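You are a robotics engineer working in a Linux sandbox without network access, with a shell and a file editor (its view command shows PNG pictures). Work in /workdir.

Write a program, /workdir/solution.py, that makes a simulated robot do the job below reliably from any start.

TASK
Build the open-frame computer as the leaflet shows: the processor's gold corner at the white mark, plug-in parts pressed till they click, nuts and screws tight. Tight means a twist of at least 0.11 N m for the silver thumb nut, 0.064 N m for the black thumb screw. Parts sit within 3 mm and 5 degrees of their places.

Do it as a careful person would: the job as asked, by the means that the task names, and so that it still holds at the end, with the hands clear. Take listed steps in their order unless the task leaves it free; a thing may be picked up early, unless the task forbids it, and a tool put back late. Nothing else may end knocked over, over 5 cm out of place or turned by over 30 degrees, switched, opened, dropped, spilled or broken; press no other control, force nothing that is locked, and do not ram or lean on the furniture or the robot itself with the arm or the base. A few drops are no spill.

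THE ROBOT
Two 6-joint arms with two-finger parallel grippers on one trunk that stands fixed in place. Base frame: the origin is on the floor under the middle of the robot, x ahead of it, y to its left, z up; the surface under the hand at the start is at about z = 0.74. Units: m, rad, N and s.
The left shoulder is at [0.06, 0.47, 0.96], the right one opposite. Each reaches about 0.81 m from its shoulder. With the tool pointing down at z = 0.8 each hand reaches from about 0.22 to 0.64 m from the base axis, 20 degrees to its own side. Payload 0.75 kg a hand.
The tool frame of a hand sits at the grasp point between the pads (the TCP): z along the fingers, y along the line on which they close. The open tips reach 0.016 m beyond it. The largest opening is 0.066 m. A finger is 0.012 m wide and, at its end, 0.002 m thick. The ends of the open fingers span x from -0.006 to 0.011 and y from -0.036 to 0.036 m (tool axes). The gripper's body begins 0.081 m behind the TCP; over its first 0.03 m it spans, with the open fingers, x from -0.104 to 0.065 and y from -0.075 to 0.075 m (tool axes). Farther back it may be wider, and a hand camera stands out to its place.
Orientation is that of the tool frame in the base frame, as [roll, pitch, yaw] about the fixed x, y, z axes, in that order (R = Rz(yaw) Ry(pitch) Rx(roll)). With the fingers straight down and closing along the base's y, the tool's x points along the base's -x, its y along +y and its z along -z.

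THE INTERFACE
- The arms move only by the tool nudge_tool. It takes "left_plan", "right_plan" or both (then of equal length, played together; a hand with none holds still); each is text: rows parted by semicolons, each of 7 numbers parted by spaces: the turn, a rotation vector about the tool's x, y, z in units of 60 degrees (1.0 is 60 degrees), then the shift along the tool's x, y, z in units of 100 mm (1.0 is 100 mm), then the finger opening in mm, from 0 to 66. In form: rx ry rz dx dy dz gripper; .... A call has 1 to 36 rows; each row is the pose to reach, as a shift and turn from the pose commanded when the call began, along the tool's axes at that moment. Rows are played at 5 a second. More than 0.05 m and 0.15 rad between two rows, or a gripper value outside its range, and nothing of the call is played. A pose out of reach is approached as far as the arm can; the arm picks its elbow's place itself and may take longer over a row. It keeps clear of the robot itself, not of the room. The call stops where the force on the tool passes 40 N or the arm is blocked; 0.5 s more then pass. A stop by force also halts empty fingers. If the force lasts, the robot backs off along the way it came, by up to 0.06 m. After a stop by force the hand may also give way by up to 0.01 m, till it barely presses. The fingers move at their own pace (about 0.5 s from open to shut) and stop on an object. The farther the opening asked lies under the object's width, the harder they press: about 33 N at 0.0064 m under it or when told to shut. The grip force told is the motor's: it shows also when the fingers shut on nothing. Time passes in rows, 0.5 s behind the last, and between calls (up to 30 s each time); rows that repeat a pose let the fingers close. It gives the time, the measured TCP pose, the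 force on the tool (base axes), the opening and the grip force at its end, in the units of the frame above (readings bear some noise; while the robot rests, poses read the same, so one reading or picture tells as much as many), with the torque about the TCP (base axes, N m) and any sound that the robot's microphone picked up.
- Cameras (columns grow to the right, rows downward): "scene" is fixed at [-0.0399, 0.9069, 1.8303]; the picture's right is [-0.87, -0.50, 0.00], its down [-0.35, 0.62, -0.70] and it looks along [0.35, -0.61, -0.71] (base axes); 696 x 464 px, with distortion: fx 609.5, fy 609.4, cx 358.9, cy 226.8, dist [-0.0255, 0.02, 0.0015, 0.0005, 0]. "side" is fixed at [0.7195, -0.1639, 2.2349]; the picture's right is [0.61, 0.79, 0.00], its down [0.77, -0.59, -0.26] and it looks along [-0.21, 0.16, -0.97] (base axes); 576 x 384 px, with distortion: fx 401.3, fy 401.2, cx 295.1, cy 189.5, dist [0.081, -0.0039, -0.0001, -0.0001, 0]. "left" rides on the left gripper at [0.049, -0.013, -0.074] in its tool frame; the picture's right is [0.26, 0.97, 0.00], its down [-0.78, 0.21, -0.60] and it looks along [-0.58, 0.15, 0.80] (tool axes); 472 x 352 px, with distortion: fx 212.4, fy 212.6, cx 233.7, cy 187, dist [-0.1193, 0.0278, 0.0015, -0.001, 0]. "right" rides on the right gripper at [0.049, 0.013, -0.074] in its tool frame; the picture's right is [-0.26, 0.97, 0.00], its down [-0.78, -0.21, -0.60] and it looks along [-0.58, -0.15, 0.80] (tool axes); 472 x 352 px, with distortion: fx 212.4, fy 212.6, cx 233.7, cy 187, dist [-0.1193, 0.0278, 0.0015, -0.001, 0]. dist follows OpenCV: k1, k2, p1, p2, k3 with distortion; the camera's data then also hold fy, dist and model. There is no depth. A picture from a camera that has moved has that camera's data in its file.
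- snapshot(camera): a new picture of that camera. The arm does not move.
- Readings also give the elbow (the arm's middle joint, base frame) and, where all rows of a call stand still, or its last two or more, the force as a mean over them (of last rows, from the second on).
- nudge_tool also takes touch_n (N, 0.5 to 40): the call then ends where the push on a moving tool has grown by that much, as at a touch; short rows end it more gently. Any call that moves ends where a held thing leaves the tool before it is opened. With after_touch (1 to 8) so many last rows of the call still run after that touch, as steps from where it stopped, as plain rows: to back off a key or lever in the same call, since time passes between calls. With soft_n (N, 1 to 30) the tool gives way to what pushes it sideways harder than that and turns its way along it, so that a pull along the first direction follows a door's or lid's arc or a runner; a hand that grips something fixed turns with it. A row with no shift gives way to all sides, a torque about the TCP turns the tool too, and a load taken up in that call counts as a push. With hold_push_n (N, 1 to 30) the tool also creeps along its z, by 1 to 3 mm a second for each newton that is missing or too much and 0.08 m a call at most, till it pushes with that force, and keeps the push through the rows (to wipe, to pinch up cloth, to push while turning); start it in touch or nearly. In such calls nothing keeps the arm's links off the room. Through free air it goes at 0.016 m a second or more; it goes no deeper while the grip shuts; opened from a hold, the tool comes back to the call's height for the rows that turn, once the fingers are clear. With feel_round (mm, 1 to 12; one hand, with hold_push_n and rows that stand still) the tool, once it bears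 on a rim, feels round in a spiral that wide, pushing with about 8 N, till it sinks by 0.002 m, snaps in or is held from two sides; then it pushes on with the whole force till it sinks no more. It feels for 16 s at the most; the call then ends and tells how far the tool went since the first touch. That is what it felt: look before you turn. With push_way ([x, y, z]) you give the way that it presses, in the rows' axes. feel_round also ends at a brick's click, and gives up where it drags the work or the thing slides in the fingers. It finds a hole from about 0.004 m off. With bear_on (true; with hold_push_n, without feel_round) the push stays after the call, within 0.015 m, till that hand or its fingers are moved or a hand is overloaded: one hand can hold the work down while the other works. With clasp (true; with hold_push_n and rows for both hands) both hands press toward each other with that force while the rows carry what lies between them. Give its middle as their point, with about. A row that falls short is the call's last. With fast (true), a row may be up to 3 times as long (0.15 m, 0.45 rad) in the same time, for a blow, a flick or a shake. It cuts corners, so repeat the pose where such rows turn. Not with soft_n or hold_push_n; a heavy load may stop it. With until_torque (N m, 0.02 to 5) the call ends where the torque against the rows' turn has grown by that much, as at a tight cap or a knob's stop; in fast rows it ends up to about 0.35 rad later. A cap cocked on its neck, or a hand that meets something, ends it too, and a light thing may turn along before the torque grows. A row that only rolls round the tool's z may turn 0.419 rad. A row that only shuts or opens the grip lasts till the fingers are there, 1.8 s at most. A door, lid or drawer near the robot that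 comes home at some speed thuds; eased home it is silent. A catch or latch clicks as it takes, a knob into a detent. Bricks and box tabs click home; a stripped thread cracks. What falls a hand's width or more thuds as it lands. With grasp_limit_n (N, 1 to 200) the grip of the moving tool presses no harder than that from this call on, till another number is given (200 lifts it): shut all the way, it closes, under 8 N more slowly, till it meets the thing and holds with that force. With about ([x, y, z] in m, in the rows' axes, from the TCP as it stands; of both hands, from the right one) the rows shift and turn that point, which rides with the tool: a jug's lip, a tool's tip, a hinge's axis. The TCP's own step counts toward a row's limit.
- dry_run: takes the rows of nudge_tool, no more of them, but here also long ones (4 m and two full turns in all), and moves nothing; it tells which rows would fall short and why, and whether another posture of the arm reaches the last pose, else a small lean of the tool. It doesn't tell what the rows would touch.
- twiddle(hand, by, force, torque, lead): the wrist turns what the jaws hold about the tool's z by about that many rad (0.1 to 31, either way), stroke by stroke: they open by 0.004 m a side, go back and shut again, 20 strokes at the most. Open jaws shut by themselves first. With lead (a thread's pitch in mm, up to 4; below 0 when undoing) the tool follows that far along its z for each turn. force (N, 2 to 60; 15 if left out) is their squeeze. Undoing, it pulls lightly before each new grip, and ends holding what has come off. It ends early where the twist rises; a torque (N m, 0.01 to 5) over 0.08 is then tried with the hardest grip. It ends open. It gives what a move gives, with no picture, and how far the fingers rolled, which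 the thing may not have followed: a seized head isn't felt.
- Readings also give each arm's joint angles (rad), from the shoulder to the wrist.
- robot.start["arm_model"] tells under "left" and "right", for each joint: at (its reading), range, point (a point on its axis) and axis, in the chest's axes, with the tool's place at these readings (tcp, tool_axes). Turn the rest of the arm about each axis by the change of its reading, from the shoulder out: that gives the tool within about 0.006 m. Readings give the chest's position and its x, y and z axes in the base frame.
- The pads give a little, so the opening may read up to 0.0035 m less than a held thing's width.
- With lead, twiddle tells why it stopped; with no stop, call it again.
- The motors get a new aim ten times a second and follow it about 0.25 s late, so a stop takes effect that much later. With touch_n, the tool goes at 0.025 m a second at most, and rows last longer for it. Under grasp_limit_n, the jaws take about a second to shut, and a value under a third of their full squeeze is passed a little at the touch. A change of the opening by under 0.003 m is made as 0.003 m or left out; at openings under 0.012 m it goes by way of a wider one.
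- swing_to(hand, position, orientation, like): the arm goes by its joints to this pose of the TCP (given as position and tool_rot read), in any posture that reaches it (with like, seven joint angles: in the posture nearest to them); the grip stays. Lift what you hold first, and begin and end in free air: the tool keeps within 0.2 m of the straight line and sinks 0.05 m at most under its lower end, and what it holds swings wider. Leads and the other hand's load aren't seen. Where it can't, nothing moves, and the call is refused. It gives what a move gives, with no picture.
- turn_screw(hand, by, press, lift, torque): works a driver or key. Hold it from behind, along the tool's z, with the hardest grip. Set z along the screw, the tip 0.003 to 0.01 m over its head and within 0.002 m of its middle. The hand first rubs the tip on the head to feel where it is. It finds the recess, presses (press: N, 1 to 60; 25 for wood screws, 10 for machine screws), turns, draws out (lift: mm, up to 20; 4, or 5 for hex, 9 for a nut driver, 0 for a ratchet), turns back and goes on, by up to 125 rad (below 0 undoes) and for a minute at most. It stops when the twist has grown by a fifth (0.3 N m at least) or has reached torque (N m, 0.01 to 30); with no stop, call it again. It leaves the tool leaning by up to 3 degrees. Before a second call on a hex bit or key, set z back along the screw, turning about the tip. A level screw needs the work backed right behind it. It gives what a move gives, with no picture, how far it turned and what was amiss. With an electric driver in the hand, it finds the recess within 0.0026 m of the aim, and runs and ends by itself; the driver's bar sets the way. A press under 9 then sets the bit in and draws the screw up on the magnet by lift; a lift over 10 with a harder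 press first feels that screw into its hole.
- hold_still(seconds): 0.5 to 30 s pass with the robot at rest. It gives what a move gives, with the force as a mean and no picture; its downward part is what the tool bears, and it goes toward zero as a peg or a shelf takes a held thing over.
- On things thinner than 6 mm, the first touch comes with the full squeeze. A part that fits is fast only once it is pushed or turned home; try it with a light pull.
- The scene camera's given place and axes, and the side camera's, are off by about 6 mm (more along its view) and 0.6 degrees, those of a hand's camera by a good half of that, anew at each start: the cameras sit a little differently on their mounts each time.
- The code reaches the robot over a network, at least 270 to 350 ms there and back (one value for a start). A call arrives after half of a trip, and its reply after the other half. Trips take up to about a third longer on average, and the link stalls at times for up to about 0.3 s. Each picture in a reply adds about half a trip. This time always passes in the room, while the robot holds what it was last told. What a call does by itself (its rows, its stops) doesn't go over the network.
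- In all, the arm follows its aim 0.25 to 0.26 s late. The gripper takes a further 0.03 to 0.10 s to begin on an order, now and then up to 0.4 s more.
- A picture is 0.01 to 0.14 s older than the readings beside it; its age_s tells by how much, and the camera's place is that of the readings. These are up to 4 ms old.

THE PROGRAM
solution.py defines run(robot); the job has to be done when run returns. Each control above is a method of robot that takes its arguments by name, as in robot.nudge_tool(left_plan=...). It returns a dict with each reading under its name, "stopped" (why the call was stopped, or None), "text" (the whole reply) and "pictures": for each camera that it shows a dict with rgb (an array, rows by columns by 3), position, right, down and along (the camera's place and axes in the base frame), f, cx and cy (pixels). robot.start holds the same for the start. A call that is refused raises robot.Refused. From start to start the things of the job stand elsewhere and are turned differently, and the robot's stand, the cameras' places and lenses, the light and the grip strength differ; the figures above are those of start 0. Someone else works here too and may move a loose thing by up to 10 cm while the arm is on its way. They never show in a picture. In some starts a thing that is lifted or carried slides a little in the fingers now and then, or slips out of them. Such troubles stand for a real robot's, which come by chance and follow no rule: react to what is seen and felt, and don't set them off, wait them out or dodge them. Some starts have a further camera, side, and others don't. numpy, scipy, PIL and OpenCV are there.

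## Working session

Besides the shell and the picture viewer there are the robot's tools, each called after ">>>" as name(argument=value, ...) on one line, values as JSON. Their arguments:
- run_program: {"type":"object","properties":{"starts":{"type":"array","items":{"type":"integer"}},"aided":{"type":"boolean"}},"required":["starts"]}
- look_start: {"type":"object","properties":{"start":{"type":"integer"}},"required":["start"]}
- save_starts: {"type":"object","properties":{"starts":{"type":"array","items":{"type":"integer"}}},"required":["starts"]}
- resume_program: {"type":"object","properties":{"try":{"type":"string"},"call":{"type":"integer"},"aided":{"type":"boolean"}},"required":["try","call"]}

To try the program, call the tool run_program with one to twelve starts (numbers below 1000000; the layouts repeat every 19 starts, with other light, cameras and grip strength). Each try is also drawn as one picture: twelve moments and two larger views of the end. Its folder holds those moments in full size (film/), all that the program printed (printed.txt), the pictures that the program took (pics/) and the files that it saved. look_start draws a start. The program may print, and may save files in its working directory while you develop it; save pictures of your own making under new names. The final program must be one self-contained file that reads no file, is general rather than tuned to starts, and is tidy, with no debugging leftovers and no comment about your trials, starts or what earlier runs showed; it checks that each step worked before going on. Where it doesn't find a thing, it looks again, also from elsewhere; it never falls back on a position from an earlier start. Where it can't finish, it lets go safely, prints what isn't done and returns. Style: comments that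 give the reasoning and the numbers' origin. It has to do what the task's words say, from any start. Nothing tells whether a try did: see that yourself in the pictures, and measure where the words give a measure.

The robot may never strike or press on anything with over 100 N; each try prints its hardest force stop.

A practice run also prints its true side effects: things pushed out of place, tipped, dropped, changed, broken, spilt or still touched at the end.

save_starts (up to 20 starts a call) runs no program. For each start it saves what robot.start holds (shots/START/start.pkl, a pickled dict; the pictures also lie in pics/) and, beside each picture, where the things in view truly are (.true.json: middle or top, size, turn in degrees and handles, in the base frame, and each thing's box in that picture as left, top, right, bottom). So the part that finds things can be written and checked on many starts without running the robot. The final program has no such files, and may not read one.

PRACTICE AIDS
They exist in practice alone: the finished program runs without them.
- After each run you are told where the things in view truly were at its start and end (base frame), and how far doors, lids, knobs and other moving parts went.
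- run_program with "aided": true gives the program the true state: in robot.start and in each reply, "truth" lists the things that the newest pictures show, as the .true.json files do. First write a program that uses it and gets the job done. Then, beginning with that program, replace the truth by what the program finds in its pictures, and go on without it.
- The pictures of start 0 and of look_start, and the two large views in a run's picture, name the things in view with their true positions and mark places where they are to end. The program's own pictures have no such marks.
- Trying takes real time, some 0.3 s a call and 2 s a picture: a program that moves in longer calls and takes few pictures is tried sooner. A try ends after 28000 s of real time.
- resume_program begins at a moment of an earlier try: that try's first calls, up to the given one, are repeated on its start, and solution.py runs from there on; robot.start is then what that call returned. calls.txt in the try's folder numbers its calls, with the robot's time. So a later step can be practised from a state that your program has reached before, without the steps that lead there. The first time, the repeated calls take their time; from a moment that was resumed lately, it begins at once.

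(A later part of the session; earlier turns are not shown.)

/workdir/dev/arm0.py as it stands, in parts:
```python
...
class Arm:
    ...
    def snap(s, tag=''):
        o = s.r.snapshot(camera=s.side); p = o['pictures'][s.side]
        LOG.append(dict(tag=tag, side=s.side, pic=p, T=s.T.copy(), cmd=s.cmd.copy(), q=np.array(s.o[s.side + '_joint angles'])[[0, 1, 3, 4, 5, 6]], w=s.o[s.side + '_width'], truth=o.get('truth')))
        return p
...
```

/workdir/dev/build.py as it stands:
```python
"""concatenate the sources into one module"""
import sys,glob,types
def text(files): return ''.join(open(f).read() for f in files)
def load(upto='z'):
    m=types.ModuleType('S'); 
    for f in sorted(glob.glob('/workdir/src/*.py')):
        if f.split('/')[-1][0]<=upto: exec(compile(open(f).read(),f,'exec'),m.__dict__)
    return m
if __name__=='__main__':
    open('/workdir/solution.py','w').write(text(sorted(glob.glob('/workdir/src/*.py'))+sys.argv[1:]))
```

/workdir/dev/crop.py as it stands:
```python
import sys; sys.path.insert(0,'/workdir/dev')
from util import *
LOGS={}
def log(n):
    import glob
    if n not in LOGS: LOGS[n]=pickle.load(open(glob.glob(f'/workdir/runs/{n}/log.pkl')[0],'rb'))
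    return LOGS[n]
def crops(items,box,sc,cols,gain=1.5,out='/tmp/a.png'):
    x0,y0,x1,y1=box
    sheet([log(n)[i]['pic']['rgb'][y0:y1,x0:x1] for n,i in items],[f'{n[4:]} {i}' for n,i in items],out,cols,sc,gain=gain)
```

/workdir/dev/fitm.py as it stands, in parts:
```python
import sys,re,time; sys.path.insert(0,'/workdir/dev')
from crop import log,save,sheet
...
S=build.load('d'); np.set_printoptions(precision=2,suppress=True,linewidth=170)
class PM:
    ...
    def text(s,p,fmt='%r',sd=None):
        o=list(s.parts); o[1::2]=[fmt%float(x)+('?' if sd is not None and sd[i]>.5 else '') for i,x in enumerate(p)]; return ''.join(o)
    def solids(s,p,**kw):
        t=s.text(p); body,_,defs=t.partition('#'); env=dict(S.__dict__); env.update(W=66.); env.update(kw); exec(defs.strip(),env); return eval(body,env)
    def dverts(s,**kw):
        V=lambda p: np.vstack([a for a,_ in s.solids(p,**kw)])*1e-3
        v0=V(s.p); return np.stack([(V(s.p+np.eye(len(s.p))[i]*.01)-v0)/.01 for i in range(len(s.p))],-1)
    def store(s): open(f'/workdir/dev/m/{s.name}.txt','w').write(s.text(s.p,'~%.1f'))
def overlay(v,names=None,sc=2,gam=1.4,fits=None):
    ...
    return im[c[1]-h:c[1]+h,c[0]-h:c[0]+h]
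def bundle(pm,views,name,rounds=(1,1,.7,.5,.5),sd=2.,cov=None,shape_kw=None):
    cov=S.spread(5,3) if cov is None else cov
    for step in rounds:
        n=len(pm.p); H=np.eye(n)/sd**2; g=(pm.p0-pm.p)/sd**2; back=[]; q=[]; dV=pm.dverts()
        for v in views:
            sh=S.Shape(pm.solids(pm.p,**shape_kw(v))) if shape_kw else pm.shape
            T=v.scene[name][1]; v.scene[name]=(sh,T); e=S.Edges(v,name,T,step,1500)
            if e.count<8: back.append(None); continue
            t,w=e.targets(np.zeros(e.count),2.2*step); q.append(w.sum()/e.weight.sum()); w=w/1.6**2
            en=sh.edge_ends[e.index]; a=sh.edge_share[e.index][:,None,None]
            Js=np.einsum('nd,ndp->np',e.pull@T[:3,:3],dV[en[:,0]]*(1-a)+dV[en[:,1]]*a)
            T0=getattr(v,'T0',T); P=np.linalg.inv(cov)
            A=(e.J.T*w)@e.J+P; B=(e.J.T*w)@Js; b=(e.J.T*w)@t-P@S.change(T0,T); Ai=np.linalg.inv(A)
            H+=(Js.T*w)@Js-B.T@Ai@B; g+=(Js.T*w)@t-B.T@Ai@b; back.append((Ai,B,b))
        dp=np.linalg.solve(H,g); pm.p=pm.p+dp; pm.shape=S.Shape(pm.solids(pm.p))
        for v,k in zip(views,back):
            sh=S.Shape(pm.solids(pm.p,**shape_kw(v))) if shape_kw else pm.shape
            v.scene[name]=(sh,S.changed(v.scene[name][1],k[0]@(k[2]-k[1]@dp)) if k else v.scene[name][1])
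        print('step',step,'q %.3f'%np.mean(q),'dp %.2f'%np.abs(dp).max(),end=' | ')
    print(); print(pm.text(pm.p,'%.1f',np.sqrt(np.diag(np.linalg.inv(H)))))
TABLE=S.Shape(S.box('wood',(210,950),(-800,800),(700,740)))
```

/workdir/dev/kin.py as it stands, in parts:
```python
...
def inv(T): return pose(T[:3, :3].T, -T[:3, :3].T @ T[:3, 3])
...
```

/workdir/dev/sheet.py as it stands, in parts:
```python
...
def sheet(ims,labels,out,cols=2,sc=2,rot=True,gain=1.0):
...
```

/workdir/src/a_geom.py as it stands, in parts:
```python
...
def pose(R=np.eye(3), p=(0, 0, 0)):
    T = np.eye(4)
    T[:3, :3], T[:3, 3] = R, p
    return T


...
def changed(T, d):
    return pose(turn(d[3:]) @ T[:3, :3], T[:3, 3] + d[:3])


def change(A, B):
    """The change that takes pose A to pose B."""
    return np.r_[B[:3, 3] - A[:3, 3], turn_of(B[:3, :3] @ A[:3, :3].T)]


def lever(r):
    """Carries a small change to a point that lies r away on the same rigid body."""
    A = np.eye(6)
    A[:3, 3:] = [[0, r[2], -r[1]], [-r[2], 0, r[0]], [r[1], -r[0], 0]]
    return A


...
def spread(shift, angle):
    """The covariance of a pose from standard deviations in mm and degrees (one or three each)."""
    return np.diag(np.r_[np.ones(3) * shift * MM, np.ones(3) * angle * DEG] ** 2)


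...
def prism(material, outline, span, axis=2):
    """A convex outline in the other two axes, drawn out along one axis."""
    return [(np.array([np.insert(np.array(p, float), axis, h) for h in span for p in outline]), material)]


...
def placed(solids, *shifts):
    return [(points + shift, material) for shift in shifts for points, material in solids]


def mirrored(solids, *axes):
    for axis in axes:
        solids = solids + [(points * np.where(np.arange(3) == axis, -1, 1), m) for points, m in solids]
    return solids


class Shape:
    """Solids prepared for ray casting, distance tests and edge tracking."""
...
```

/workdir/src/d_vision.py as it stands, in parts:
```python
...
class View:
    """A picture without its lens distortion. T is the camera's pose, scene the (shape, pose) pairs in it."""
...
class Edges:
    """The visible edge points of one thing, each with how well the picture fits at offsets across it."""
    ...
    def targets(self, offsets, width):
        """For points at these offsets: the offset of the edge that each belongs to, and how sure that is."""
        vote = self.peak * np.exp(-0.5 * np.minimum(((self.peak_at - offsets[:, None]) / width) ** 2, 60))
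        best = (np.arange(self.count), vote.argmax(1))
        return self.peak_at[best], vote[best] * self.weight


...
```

View /tmp/a.png

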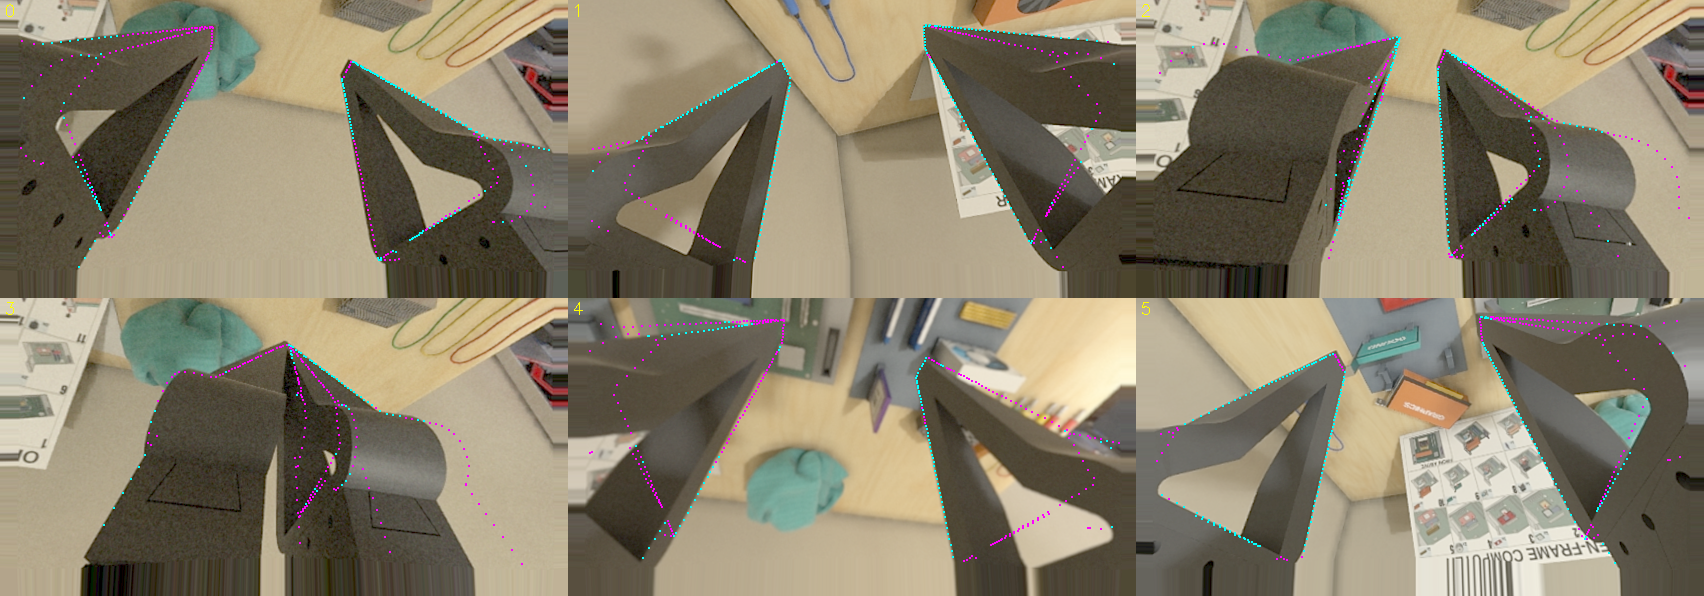

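```bash
cd /workdir; python3 - <<'E'
import re
t=open('dev/fitm.py').read()
a=t.index('def bundle'); b=t.index('TABLE=')
t=t[:a]+'''def bundle(pm,views,name,rounds=(1,1,.7,.5,.5),sd=2.,cov=None,shape_kw=None,quiet=False):
    cov=S.spread(5,3) if cov is None else cov
    groups={}
    for i,v in enumerate(views): groups.setdefault(getattr(v,'group',i),[]).append(v)
    for step in rounds:
        n=len(pm.p); H=np.eye(n)/sd**2; g=(pm.p0-pm.p)/sd**2; back=[]; q=[]; dV=pm.dverts(); cache={}
        def shape(v):
            if not shape_kw: return pm.shape
            k=str(shape_kw(v))
            if k not in cache: cache[k]=S.Shape(pm.solids(pm.p,**shape_kw(v)))
            return cache[k]
        for G in groups.values():
            T=G[0].scene[name][1]; T0=getattr(G[0],'T0',T); A=np.linalg.inv(cov); b=-A@S.change(T0,T); B=np.zeros((6,n))
            for v in G:
                sh=shape(v); v.scene[name]=(sh,T); e=S.Edges(v,name,T,step,1500)
                if e.count<8: continue
                t,w=e.targets(np.zeros(e.count),2.2*step); v.q=w.sum()/e.weight.sum(); q.append(v.q); w=w/1.6**2
                en=sh.edge_ends[e.index]; a=sh.edge_share[e.index][:,None,None]
                Js=np.einsum('nd,ndp->np',e.pull@T[:3,:3],dV[en[:,0]]*(1-a)+dV[en[:,1]]*a)
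                A=A+(e.J.T*w)@e.J; B+=(e.J.T*w)@Js; b=b+(e.J.T*w)@t; H+=(Js.T*w)@Js; g+=(Js.T*w)@t
            Ai=np.linalg.inv(A); H-=B.T@Ai@B; g-=B.T@Ai@b; back.append((Ai,B,b))
        dp=np.linalg.solve(H,g); pm.p=pm.p+dp; pm.shape=S.Shape(pm.solids(pm.p)); cache={}
        for G,k in zip(groups.values(),back):
            T=S.changed(G[0].scene[name][1],k[0]@(k[2]-k[1]@dp))
            for v in G: v.scene[name]=(shape(v),T)
        print('s',step,'q %.3f'%np.mean(q),'dp %.2f'%np.abs(dp).max(),end=' | ')
    print()
    if not quiet: print(pm.text(pm.p,'%.1f',np.sqrt(np.diag(np.linalg.inv(H)))))
def XN(side):
    sg=-1 if side=='left' else 1
    return S.pose(S.Rotation.from_matrix(np.c_[[-.2553*sg,.9668,0],[-.776,-.2052*sg,-.5966],[-.577,-.152*sg,.8024]]).as_matrix(),[.0487,.0127*sg,-.0737])
'''+t[b:]
open('dev/fitm.py','w').write(t)
E
cat > dev/m/finger.txt <<'E'
mirrored(placed([(np.array([(XA, Y0, 16), (XB, Y0, 16), (XA, Y0 + T0, 16), (XB, Y0 + T0, 16), (~-19, Y1, -45), (~26, Y1, -45), (~26, YO, -45), (-19, YO, -45)]), 'hand')]
 + rod('hand', (~21, ~-52), ~9.5, (~4.5, ~24), axis=1) + box('hand', (~-12, ~25), (~6, ~23), (-72, -45)), (0, W / 2, 0)), 1)
#XA=~-3;XB=~9;Y0=~0;T0=~1.5;Y1=~3.8;YO=~29
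E
cat > /tmp/t.py <<'E'
import sys; sys.path.insert(0,'/workdir/dev')
from fitm import *
pm=PM('finger'); views=[]
items=[]
for n in('005_start4','005_start13','005_start9'):
    for i in range(8): l=log(n)[i]; items.append((l['pic'],l['side'],round(l['w']*500)*2,n))
for s in range(19):
    st=pickle.load(open(f'/workdir/shots/{s}/start.pkl','rb'))
    for side in('left','right'): items.append((st['pictures'][side],side,66,s))
S.SHINY[0]=False
for pic,side,w,n in items:
    v=S.View(pic); v.T=XN(side); v.w=w; v.T0=np.eye(4); v.side=side; v.group=(n,side)
    v.scene={'hand':(S.Shape(pm.solids(pm.p,W=v.w)),np.eye(4))}; views.append(v)
cov=S.lever(-XN('left')[:3,3])@S.spread(2.,.3)@S.lever(-XN('left')[:3,3]).T
for it in range(3):
    for v in views:
        if v.w==66:
            T=S.Fit(v,'hand',np.eye(4),cov).T
            for u in views:
                if u.group==v.group: u.scene['hand']=(u.scene['hand'][0],T)
    bundle(pm,views,'hand',(3,3,2,2,1,1,.7,.5) if it==0 else (2,1,1,.7,.5),sd=3,cov=cov,shape_kw=lambda v:dict(W=v.w),quiet=it<2)
pm.store()
D=np.array([S.change(np.eye(4),v.scene['hand'][1])*[1e3,1e3,1e3,57.3,57.3,57.3] for v in views]); print(D[[0,1,8,9,16,17]]); print(D[24:].mean(0),D[24:].std(0))
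print(D[[24+8,24+9,24+26,24+27,24+18,24+19]])
sheet([overlay(views[i],sc=1,gam=2)[150:] for i in(8,9,12,14,30,33)],range(6),'/tmp/a.png',3,1,rot=False)
E
time python3 /tmp/t.py
```

```text
s 3 q 0.346 dp 3.98 | s 3 q 0.364 dp 3.35 | s 2 q 0.381 dp 1.23 | s 2 q 0.404 dp 0.85 | s 1 q 0.339 dp 0.78 | s 1 q 0.356 dp 0.59 | s 0.7 q 0.331 dp 0.60 | s 0.5 q 0.320 dp 0.21 | 
s 2 q 0.450 dp 1.35 | s 1 q 0.366 dp 1.47 | s 1 q 0.411 dp 0.63 | s 0.7 q 0.387 dp 0.55 | s 0.5 q 0.388 dp 0.26 | 
s 2 q 0.465 dp 1.20 | s 1 q 0.389 dp 1.31 | s 1 q 0.420 dp 0.71 | s 0.7 q 0.395 dp 0.57 | s 0.5 q 0.384 dp 0.23 | 
mirrored(placed([(np.array([(XA, Y0, 16), (XB, Y0, 16), (XA, Y0 + T0, 16), (XB, Y0 + T0, 16), (-22.9, Y1, -45), (26.5, Y1, -45), (20.6, YO, -45), (-19, YO, -45)]), 'hand')]
 + rod('hand', (16.7, -51.4), 11.5, (6.1, 24.7), axis=1) + box('hand', (-15.3, 21.9), (6.5, 24.6), (-72, -45)), (0, W / 2, 0)), 1)
#XA=-1.1;XB=9.3;Y0=-0.1;T0=-0.1;Y1=6.0;YO=28.7

[[ 2.3   0.2  -2.58 -0.14 -0.16  0.53]
 [ 4.16 -4.19  0.48  0.39 -0.31 -0.99]
 [-2.8   0.11  4.28 -0.2   0.13  0.33]
 [-0.2   1.15 -1.98 -0.11 -0.02 -0.08]
 [-0.03  1.63  2.07 -0.04 -0.32  0.32]
 [-3.87 -3.23  5.43  0.49 -0.21  0.06]]
[-0.15 -0.39  0.22  0.03  0.07  0.05] [2.9  1.83 2.98 0.18 0.2  0.28]
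[[ 2.43  0.16 -2.81 -0.06  0.14  0.61]
 [ 3.74 -3.84 -0.39  0.52  0.3  -0.07]
 [-2.67  0.05  4.01 -0.02  0.12  0.38]
 [-0.23  1.12 -1.8  -0.05 -0.01 -0.07]
 [ 0.21  1.57  1.67  0.02  0.14  0.4 ]
 [-3.97 -3.25  5.6   0.26 -0.21 -0.11]]
real	0m42.873s
user	1m0.168s
sys	0m0.571s
```

View /tmp/a.png

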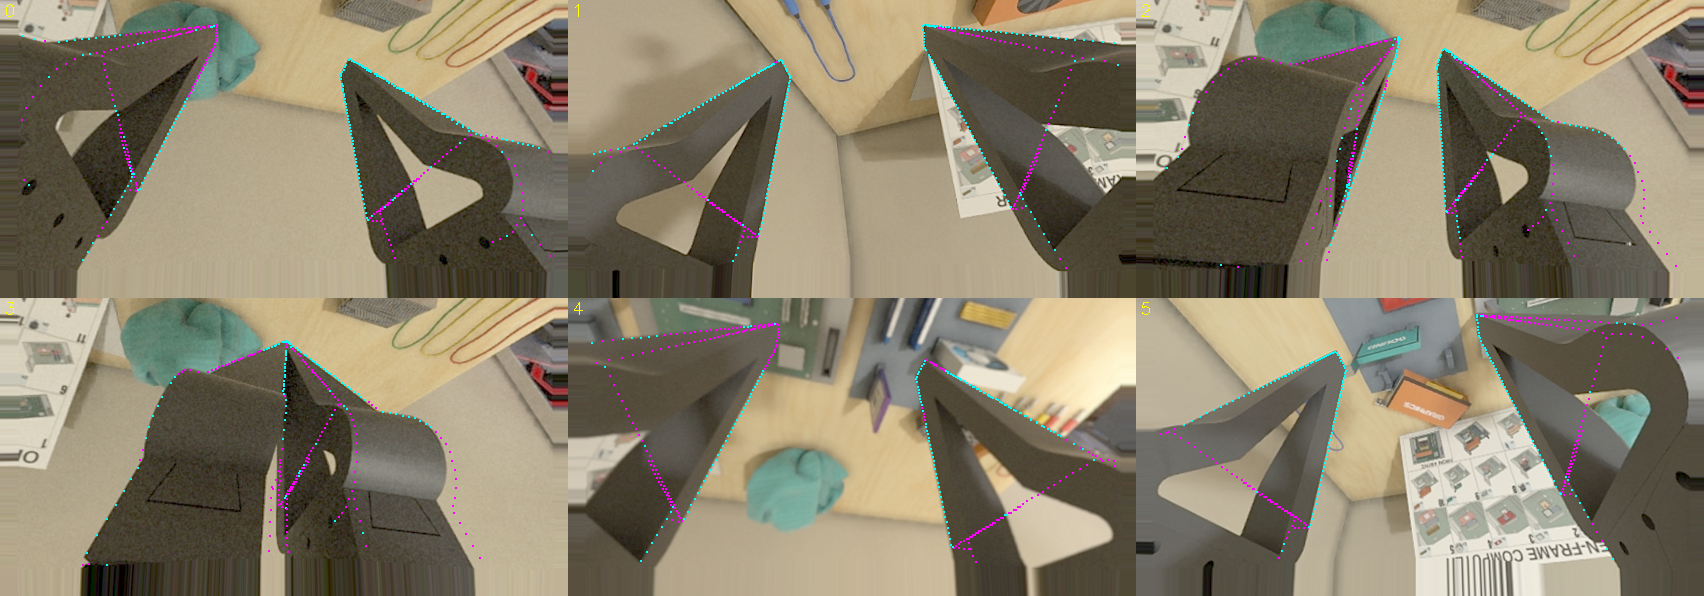

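```bash
cd /workdir; cat > dev/m/finger.txt <<'E'
mirrored(placed([(np.array([(-1.1, 0, 16), (9.3, 0, 16), (-1.1, 0.2, 16), (9.3, 0.2, 16), (-22.9, 6, -45), (26.5, 6, -45), (20.6, 28.7, -45), (-19, 28.7, -45)]), 'hand')]
 + rod('hand', (16.7, -51.4), 11.5, (6.1, 24.7), axis=1) + box('hand', (-23, 22), (6.5, 25), (-72, -45)), (0, W / 2, 0)), 1)
#
E
cat >> dev/fitm.py <<'E'
FING=PM('finger'); HS={}
def hand_shape(w):
    w=int(round(w*1000))
    if w not in HS: HS[w]=S.Shape(FING.solids(FING.p,W=w))
    return HS[w]
XC={}
def xcal(n,side):
    if (n,side) not in XC:
        cov=S.lever(-XN(side)[:3,3])@S.spread(3.,.3)@S.lever(-XN(side)[:3,3]).T; R=[]
        for l in [l for l in log(n) if l['side']==side and l['w']>.06][:6]:
            v=S.View(l['pic']); v.T=XN(side); v.scene={'hand':(hand_shape(l['w']),np.eye(4))}
            S.SHINY[0]=False; f=S.Fit(v,'hand',np.eye(4),cov); S.SHINY[0]=True; R.append(S.change(np.eye(4),f.T))
        XC[n,side]=S.inv(S.changed(np.eye(4),np.median(R,0)))@XN(side)
    return XC[n,side]
def mkview(n,i):
    l=log(n)[i]; v=S.View(l['pic']); v.T=l['T']@xcal(n,l['side']); v.l=l; v.id=(n,i)
    v.scene={'table':(TABLE,np.eye(4)),'hand':(hand_shape(l['w']),l['T'])}
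    return v
def wide_fit(v,name,sh,T,cov,tries=6):
    v.scene[name]=(sh,T); best=None; rng=np.random.default_rng(0)
    for k in range(tries):
        T1=T if k==0 else S.changed(T,np.linalg.cholesky(cov)@rng.normal(size=6))
        f=S.Fit(v,name,T1,cov)
        if best is None or f.quality>best.quality: best=f
    v.scene[name]=(sh,best.T); v.T0=T; v.q=best.quality; return best
def camcov(v,T,s=4,a=2.5):
    A=S.lever(T[:3,3]-v.l['T'][:3,3]); return A@S.spread(s,a)@A.T
E
cat > /tmp/t.py <<'E'
import sys; sys.path.insert(0,'/workdir/dev')
from fitm import *
pm=PM('frame'); views=[]
T=S.at(407-52,10-25,740)
for i in [0,1,2,3,4,5,6,7,8,9,10,11,12,13,41,42,43,44,45]:
    v=mkview('004_start10',i); t=time.time(); f=wide_fit(v,'frame',pm.shape,T,camcov(v,T,6),4); views.append(v)
    print(i,'%.2f'%f.quality,f.count,S.change(T,f.T)*[1e3,1e3,1e3,57.3,57.3,57.3],'%.2f'%((time.time()-t)/4))
good=[v for v in views if v.q>.2]
bundle(pm,good,'frame',(2,2,1,1,1,.7,.7,.5,.5),sd=3,cov=S.spread(15,5))
pickle.dump((pm.p,[(v.id,v.scene['frame'][1]) for v in views]),open('/tmp/fr.pkl','wb'))
sheet([overlay(views[i],['frame'])[60:700] for i in(2,4,14,15)],range(6),'/tmp/a.png',2,.8,rot=True)
E
export OMP_NUM_THREADS=1 OPENBLAS_NUM_THREADS=1; time python3 /tmp/t.py
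```

```text
0 0.36 1157 [ 6.85 -2.   -6.37 -0.39 -2.57  0.6 ] 0.31
1 0.33 1189 [ 4.44 -0.63 -5.46 -0.82 -1.87  0.59] 0.39
2 0.31 1267 [ 5.16  1.24 -0.9  -1.   -1.71  0.99] 0.50
3 0.27 1268 [ 3.59  2.55 -6.5   0.46 -0.58  0.13] 0.48
4 0.28 1186 [ 0.86  1.49 -9.28  0.04 -1.86  0.18] 0.48
5 0.28 868 [ 5.03  2.71 -1.52 -0.87 -2.55  0.89] 0.42
6 0.30 859 [ 2.97  6.12  0.87 -1.21 -1.67  1.8 ] 0.45
7 0.30 927 [ 1.38  5.51  2.05 -1.14 -1.52  1.7 ] 0.44
8 0.27 1094 [ 1.5   3.72 -1.21 -1.17 -0.41  1.21] 0.30
9 0.35 1186 [ 4.15  3.18  1.8  -0.79 -1.05  1.18] 0.34
10 0.39 1133 [ 0.28 -4.04 -0.49 -3.19 -1.51 -0.5 ] 0.32
11 0.37 553 [-8.25  2.09 12.65 -1.13  0.52  1.36] 0.19
12 0.29 1045 [-1.85  0.16 -6.62  0.68 -1.46  0.94] 0.30
13 0.25 957 [ 0.8  -6.09 -7.7  -0.85 -1.38  0.44] 0.27
41 0.35 1141 [-6.06 -7.17  1.22 -1.45  1.86  2.21] 0.35
42 0.37 1096 [ 6.68 -4.   17.43 -4.18  3.06  4.12] 0.35
43 0.30 1158 [ -4.9  -12.93   1.83  -1.88  -0.99   3.38] 0.31
44 0.30 1198 [  0.5  -10.08   9.43  -3.38   3.2    4.74] 0.36
45 0.36 1123 [-5.53 -9.23  0.92 -2.16  0.29  3.85] 0.43
s 2 q 0.405 dp 5.13 | s 2 q 0.455 dp 2.00 | s 1 q 0.436 dp 1.84 | s 1 q 0.449 dp 0.96 | s 1 q 0.452 dp 0.80 | s 0.7 q 0.469 dp 0.69 | s 0.7 q 0.473 dp 0.44 | s 0.5 q 0.486 dp 0.33 | s 0.5 q 0.491 dp 0.52 | 
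(box('metal', (-78.5, 182.8), (-137.5, 187.5), (0, 9.6))
 + box('board', (-69.1, 173.2), (-101.1, 142.1), (10.1?, ZB))
 + box('grey', 23.5, 23.4, (ZB, ZS)) + box('gold', 17.8, 17.8, (ZS, ZS + 0.2))
 + mirrored(box('white', (GI, GO), (GE, GO), (ZS, ZG)) + box('white', (GE, GI), (GI, GO), (ZS, ZG)), 0, 1)
 + mirrored(rod('metal', (0, SY), 5.4, (ZB, 23.4)) + rod('metal', (0, SY), 2, (17, 36.3), sides=12), 1)
 + prism('white', [(-39.1, 39.1), (-21.0, 39.1), (-39.1, 21.0)], (ZB, ZB + 0.2))
 + placed(rod('white', (-43.9, 29.9), 2.8, (ZB, 23.6), sides=12) + box('grey', (-62.6, -52.7), (24.9, 35.0), (ZB, 23.6)), *[(0, -CP * k, 0) for k in range(7)])
 + placed(box('blue', 11.1, 39.6, (ZB, 21.2)) + mirrored(box('black', 14.3, (MI, 43.3), (ZB, MZ)) + mirrored(box('black', (11.2, 14.4), (30.0, MI), (ZB, MZ)), 0), 1), (52.9, -0.1, 0))
 + placed(mirrored(box('white', (PI, PO), 48.0, (ZB, PZ)), 0) + mirrored(box('white', PI, (48.0, 48.1), (ZB, PZ)), 1) + box('grey', PI, 48, (ZB, ZB + 2)), (90.0, -7.9, 0))
 + placed(mirrored(box('white', (PI, PO), 16.2, (ZB, PZ)), 0) + mirrored(box('white', PI, (16.4, 16.2), (ZB, PZ)), 1) + box('grey', PI, 15, (ZB, ZB + 2)), (152.8, -39.7, 0))
 + placed(mirrored(box('white', 69.9, (DI, 4.5), (ZB, 24.5)), 1) + box('grey', 68, DI, (ZB, ZB + 2)) + mirrored(box('white', (67.2, 69.9), 1.2, (ZB, 33.7)), 0), (DX, 92.4, 0), (DX, 118.5, 0))
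 + box('metal', (114.8, 155.2), (85.4, 125.6), (ZB, 23.4))
 + box('metal', (-62.0, 44.8), (-102.3, -81.3), (ZB, 45.4))
 + placed(mirrored(box('black', KL, (KI, KO), (6, KZ)), 1) + mirrored(box('black', (40.0?, KL), KI, (6, KZ)), 0), (115.3, 167.2, 0))
 + placed(box('metal', (66.9, 182.4), 10.8, (111.3, 123)) + box('metal', (68.1, 79.7), 6.6, (6, 111)) + box('metal', (170.8, 182.1), 6.5, (6, 111))
          + rod('black', (97.4, 1.0), 2.2, (123, 123.1), sides=12) + rod('black', (167.6?, -3.6?), 7.5?, (123, 123.1), sides=12), (0, -117.3, 0))
 + placed(rod('white', (0, 0), 3.4, (ZB, 19.1), sides=12), (-62.6, -69.6, 0), (70.0, -69.6, 0), (166.7, -69.5, 0), (69.8, 135.5, 0), (-63.0, 135.3, 0), (167.1, 136.0, 0)))
#ZB=18.6;ZS=21.1;GI=20.6;GO=23.6;GE=11.7;ZG=23.8;SY=43.9;CP=13.0;MI=41.3;MZ=24.5;PI=3.0;PO=4.3;PZ=25.8;DI=2.0;DX=5.0;KL=40.3;KI=4.9;KO=7.6;KZ=29.4

real	0m58.473s
user	0m57.259s
sys	0m1.452s
```

View /tmp/a.png

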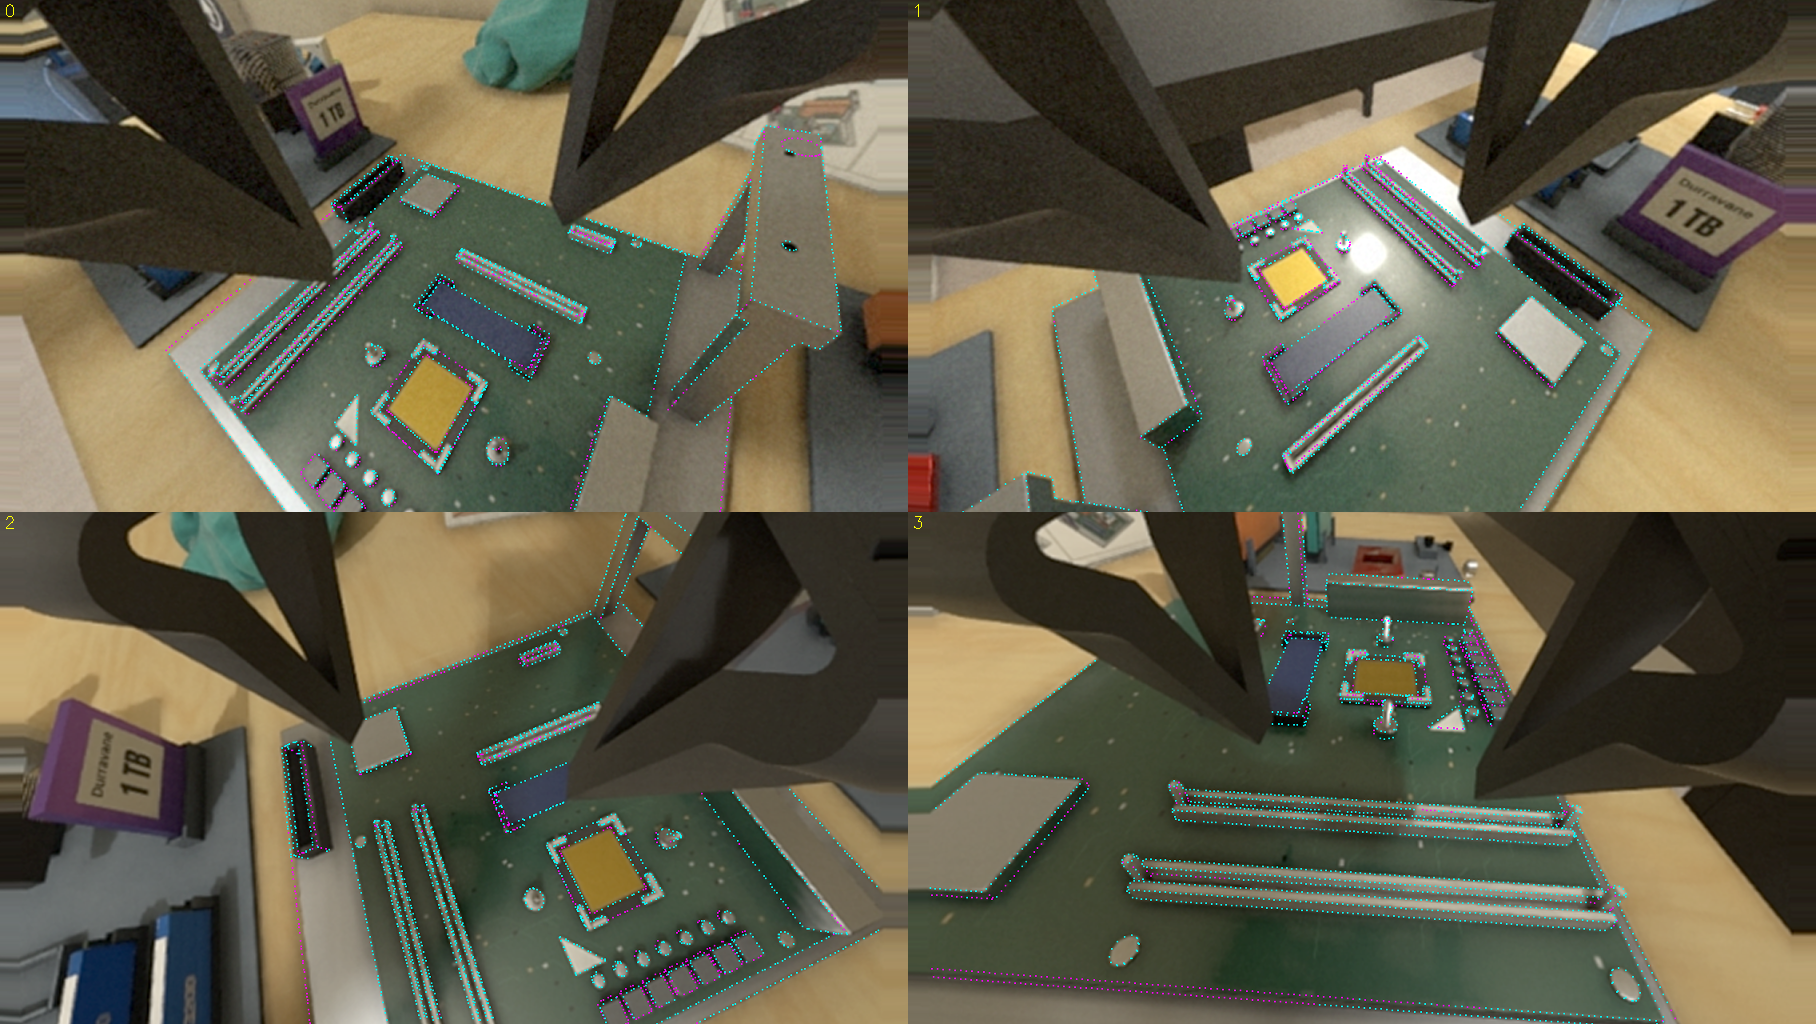

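```bash
cd /workdir
cat > dev/m/frame.txt <<'E'
(box('metal', (~-79.5, ~184), (~-140, ~185), (0, ~9.6))
 + box('board', (~-69.5, ~174), (~-101.5, ~142.5), (~16.8, ZB))
 + box('grey', ~23.5, ~23.5, (ZB, ZS)) + box('gold', ~17.8, ~17.8, (ZS, ZS + 0.2))
 + mirrored(box('white', (GI, GO), (GE, GO), (ZS, ZG)) + box('white', (GE, GI), (GI, GO), (ZS, ZG)), 0, 1)
 + mirrored(rod('metal', (0, SY), ~5.4, (ZB, ~23.4)) + rod('metal', (0, SY), ~2, (23, ~36.3), sides=12), 1)
 + prism('white', [(-39, 39), (~-21, 39), (-39, ~21)], (ZB, ZB + 0.2))
 + placed(rod('white', (~-44, ~30), ~2.8, (ZB, ~23.6), sides=12) + box('grey', (~-62.6, ~-52.7), (~25, ~35), (ZB, ~23.6)), *[(0, -CP * k, 0) for k in range(7)])
 + placed(box('blue', ~11, ~39.6, (ZB, ~21.2)) + mirrored(box('black', MO, (MI, ~43.3), (ZB, MZ)) + mirrored(box('black', (~11.5, MO), (~30, MI), (ZB, MZ)), 0), 1), (~53, 0, 0))
 + placed(mirrored(box('white', (PI, PO), PL, (ZB, PZ)), 0) + mirrored(box('white', PI, (PL - PE, PL), (ZB, PZ)), 1) + box('grey', PI, PL - PE, (ZB, ZB + 2)), (90, ~-8, 0))
 + placed(mirrored(box('white', (PI, PO), PS, (ZB, PZ)), 0) + mirrored(box('white', PI, (PS - PE, PS), (ZB, PZ)), 1) + box('grey', PI, PS - PE, (ZB, ZB + 2)), (~153, ~-39.7, 0))
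 + placed(mirrored(box('white', ~70, (DI, ~4.5), (ZB, ~24.5)), 1) + box('grey', 68, DI, (ZB, ZB + 2)) + mirrored(box('white', (~67.2, ~70), ~1.5, (ZB, ~33.7)), 0), (DX, ~92.4, 0), (DX, ~118.5, 0))
 + box('metal', (~114.8, ~155.2), (~85.4, ~125.6), (ZB, ~23.4))
 + box('metal', (~-62, ~44.8), (~-102.3, ~-81.3), (ZB, ~45.4))
 + placed(mirrored(box('black', KL, (KI, KO), (9, KZ)), 1) + mirrored(box('black', (KL - 3.5, KL), KI, (9, KZ)), 0), (~115.3, ~167.2, 0))
 + box('metal', (~67, ~182.4), (~-128, ~-106.5), (~111.3, 123)) + placed(box('metal', ~5.8, ~6.5, (9, 111.3)), (~74, RY, 0), (~176.5, RY, 0))
 + placed(rod('black', (0, ~-116.3), ~2.2, (123, 123.1), sides=12), (~97.4, 0, 0), (~160.5, 0, 0))
 + placed(rod('white', (0, 0), ~3.4, (ZB, ~19.1), sides=12), (~-62.6, ~-69.6, 0), (~70, ~-69.6, 0), (~166.7, ~-69.5, 0), (~69.8, ~135.5, 0), (~-63, ~135.3, 0), (~167, ~136, 0)))
#ZB=~18.6;ZS=~21.1;GI=~20.6;GO=~23.6;GE=~11.7;ZG=~23.8;SY=44;CP=13;MI=~40.8;MO=~14.3;MZ=~24.5;PI=~2;PO=~4.3;PL=~48;PS=~16.2;PE=~2;PZ=~25.8;DI=~2;DX=~5;KL=~40.3;KI=~4.9;KO=~7.6;KZ=~29.4;RY=~-117.3
E
cat > /tmp/t.py <<'E'
import sys; sys.path.insert(0,'/workdir/dev')
from fitm import *
pm=PM('frame'); views=[]
for id,T in pickle.load(open('/tmp/fr.pkl','rb'))[1]:
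    v=mkview(*id); v.scene['frame']=(pm.shape,T); views.append(v)
bundle(pm,views,'frame',(2,1,1,1,.7,.7,.5,.5,.5,.5),sd=2,cov=S.spread(15,5)); pm.store()
pickle.dump((pm.p,[(v.id,v.scene['frame'][1]) for v in views]),open('/tmp/fr.pkl','wb'))
from crop import crops
crops([('005_start13',i) for i in (36,38,40,41,42,44)]+[('004_start10',i) for i in (36,37,39,33,34,35)],(140,10,330,190),2,4)
E
export OMP_NUM_THREADS=1 OPENBLAS_NUM_THREADS=1; time python3 /tmp/t.py
```

```text
s 2 q 0.467 dp 3.56 | s 1 q 0.457 dp 1.25 | s 1 q 0.462 dp 1.09 | s 1 q 0.459 dp 0.64 | s 0.7 q 0.479 dp 0.35 | s 0.7 q 0.481 dp 0.19 | s 0.5 q 0.498 dp 0.25 | s 0.5 q 0.500 dp 0.30 | s 0.5 q 0.502 dp 0.55 | s 0.5 q 0.504 dp 0.54 | 
(box('metal', (-78.9, 183.0), (-139.8, 184.4), (0, 8.8))
 + box('board', (-69.2, 173.0), (-101.4, 141.5), (10.4?, ZB))
 + box('grey', 23.5, 23.5, (ZB, ZS)) + box('gold', 17.8, 17.9, (ZS, ZS + 0.2))
 + mirrored(box('white', (GI, GO), (GE, GO), (ZS, ZG)) + box('white', (GE, GI), (GI, GO), (ZS, ZG)), 0, 1)
 + mirrored(rod('metal', (0, SY), 5.4, (ZB, 23.6)) + rod('metal', (0, SY), 1.9, (23, 36.7?), sides=12), 1)
 + prism('white', [(-39, 39), (-21.1, 39), (-39, 21.1)], (ZB, ZB + 0.2))
 + placed(rod('white', (-43.9, 30.0), 2.8, (ZB, 23.8), sides=12) + box('grey', (-62.7, -52.7), (25.0, 35.1), (ZB, 23.8)), *[(0, -CP * k, 0) for k in range(7)])
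 + placed(box('blue', 11.1, 39.6, (ZB, 21.3)) + mirrored(box('black', MO, (MI, 43.3), (ZB, MZ)) + mirrored(box('black', (11.2, MO), (30.0, MI), (ZB, MZ)), 0), 1), (52.9, 0, 0))
 + placed(mirrored(box('white', (PI, PO), PL, (ZB, PZ)), 0) + mirrored(box('white', PI, (PL - PE, PL), (ZB, PZ)), 1) + box('grey', PI, PL - PE, (ZB, ZB + 2)), (90, -8.0, 0))
 + placed(mirrored(box('white', (PI, PO), PS, (ZB, PZ)), 0) + mirrored(box('white', PI, (PS - PE, PS), (ZB, PZ)), 1) + box('grey', PI, PS - PE, (ZB, ZB + 2)), (152.9, -39.8, 0))
 + placed(mirrored(box('white', 69.8, (DI, 4.5), (ZB, 24.7)), 1) + box('grey', 68, DI, (ZB, ZB + 2)) + mirrored(box('white', (67.2, 69.8), 1.2, (ZB, 33.9)), 0), (DX, 92.2, 0), (DX, 118.2, 0))
 + box('metal', (114.6, 155.1), (85.2, 125.2), (ZB, 23.3))
 + box('metal', (-62.0, 44.9), (-102.7, -81.6), (ZB, 45.6))
 + placed(mirrored(box('black', KL, (KI, KO), (9, KZ)), 1) + mirrored(box('black', (KL - 3.5, KL), KI, (9, KZ)), 0), (115.0, 166.1, 0))
 + box('metal', (67.0, 182.9), (-128.5, -106.7), (111.3, 123)) + placed(box('metal', 5.7, 6.5, (9, 111.3)), (74.0, RY, 0), (176.8, RY, 0))
 + placed(rod('black', (0, -116.6), 2.0, (123, 123.1), sides=12), (97.9, 0, 0), (160.3, 0, 0))
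 + placed(rod('white', (0, 0), 3.4, (ZB, 19.2), sides=12), (-62.7, -69.9, 0), (70.0, -69.7, 0), (166.7, -69.7, 0), (69.6, 135.1, 0), (-62.9, 134.9, 0), (166.7, 135.4, 0)))
#ZB=18.7;ZS=21.2;GI=20.7;GO=23.6;GE=11.7;ZG=24.0;SY=44;CP=13;MI=41.2;MO=14.4;MZ=24.7;PI=2.8;PO=4.3;PL=48.0;PS=16.1;PE=0.0;PZ=25.8;DI=2.0;DX=5.0;KL=39.9;KI=4.7;KO=8.4;KZ=29.4;RY=-117.6

real	0m34.544s
user	0m33.990s
sys	0m0.827s
```

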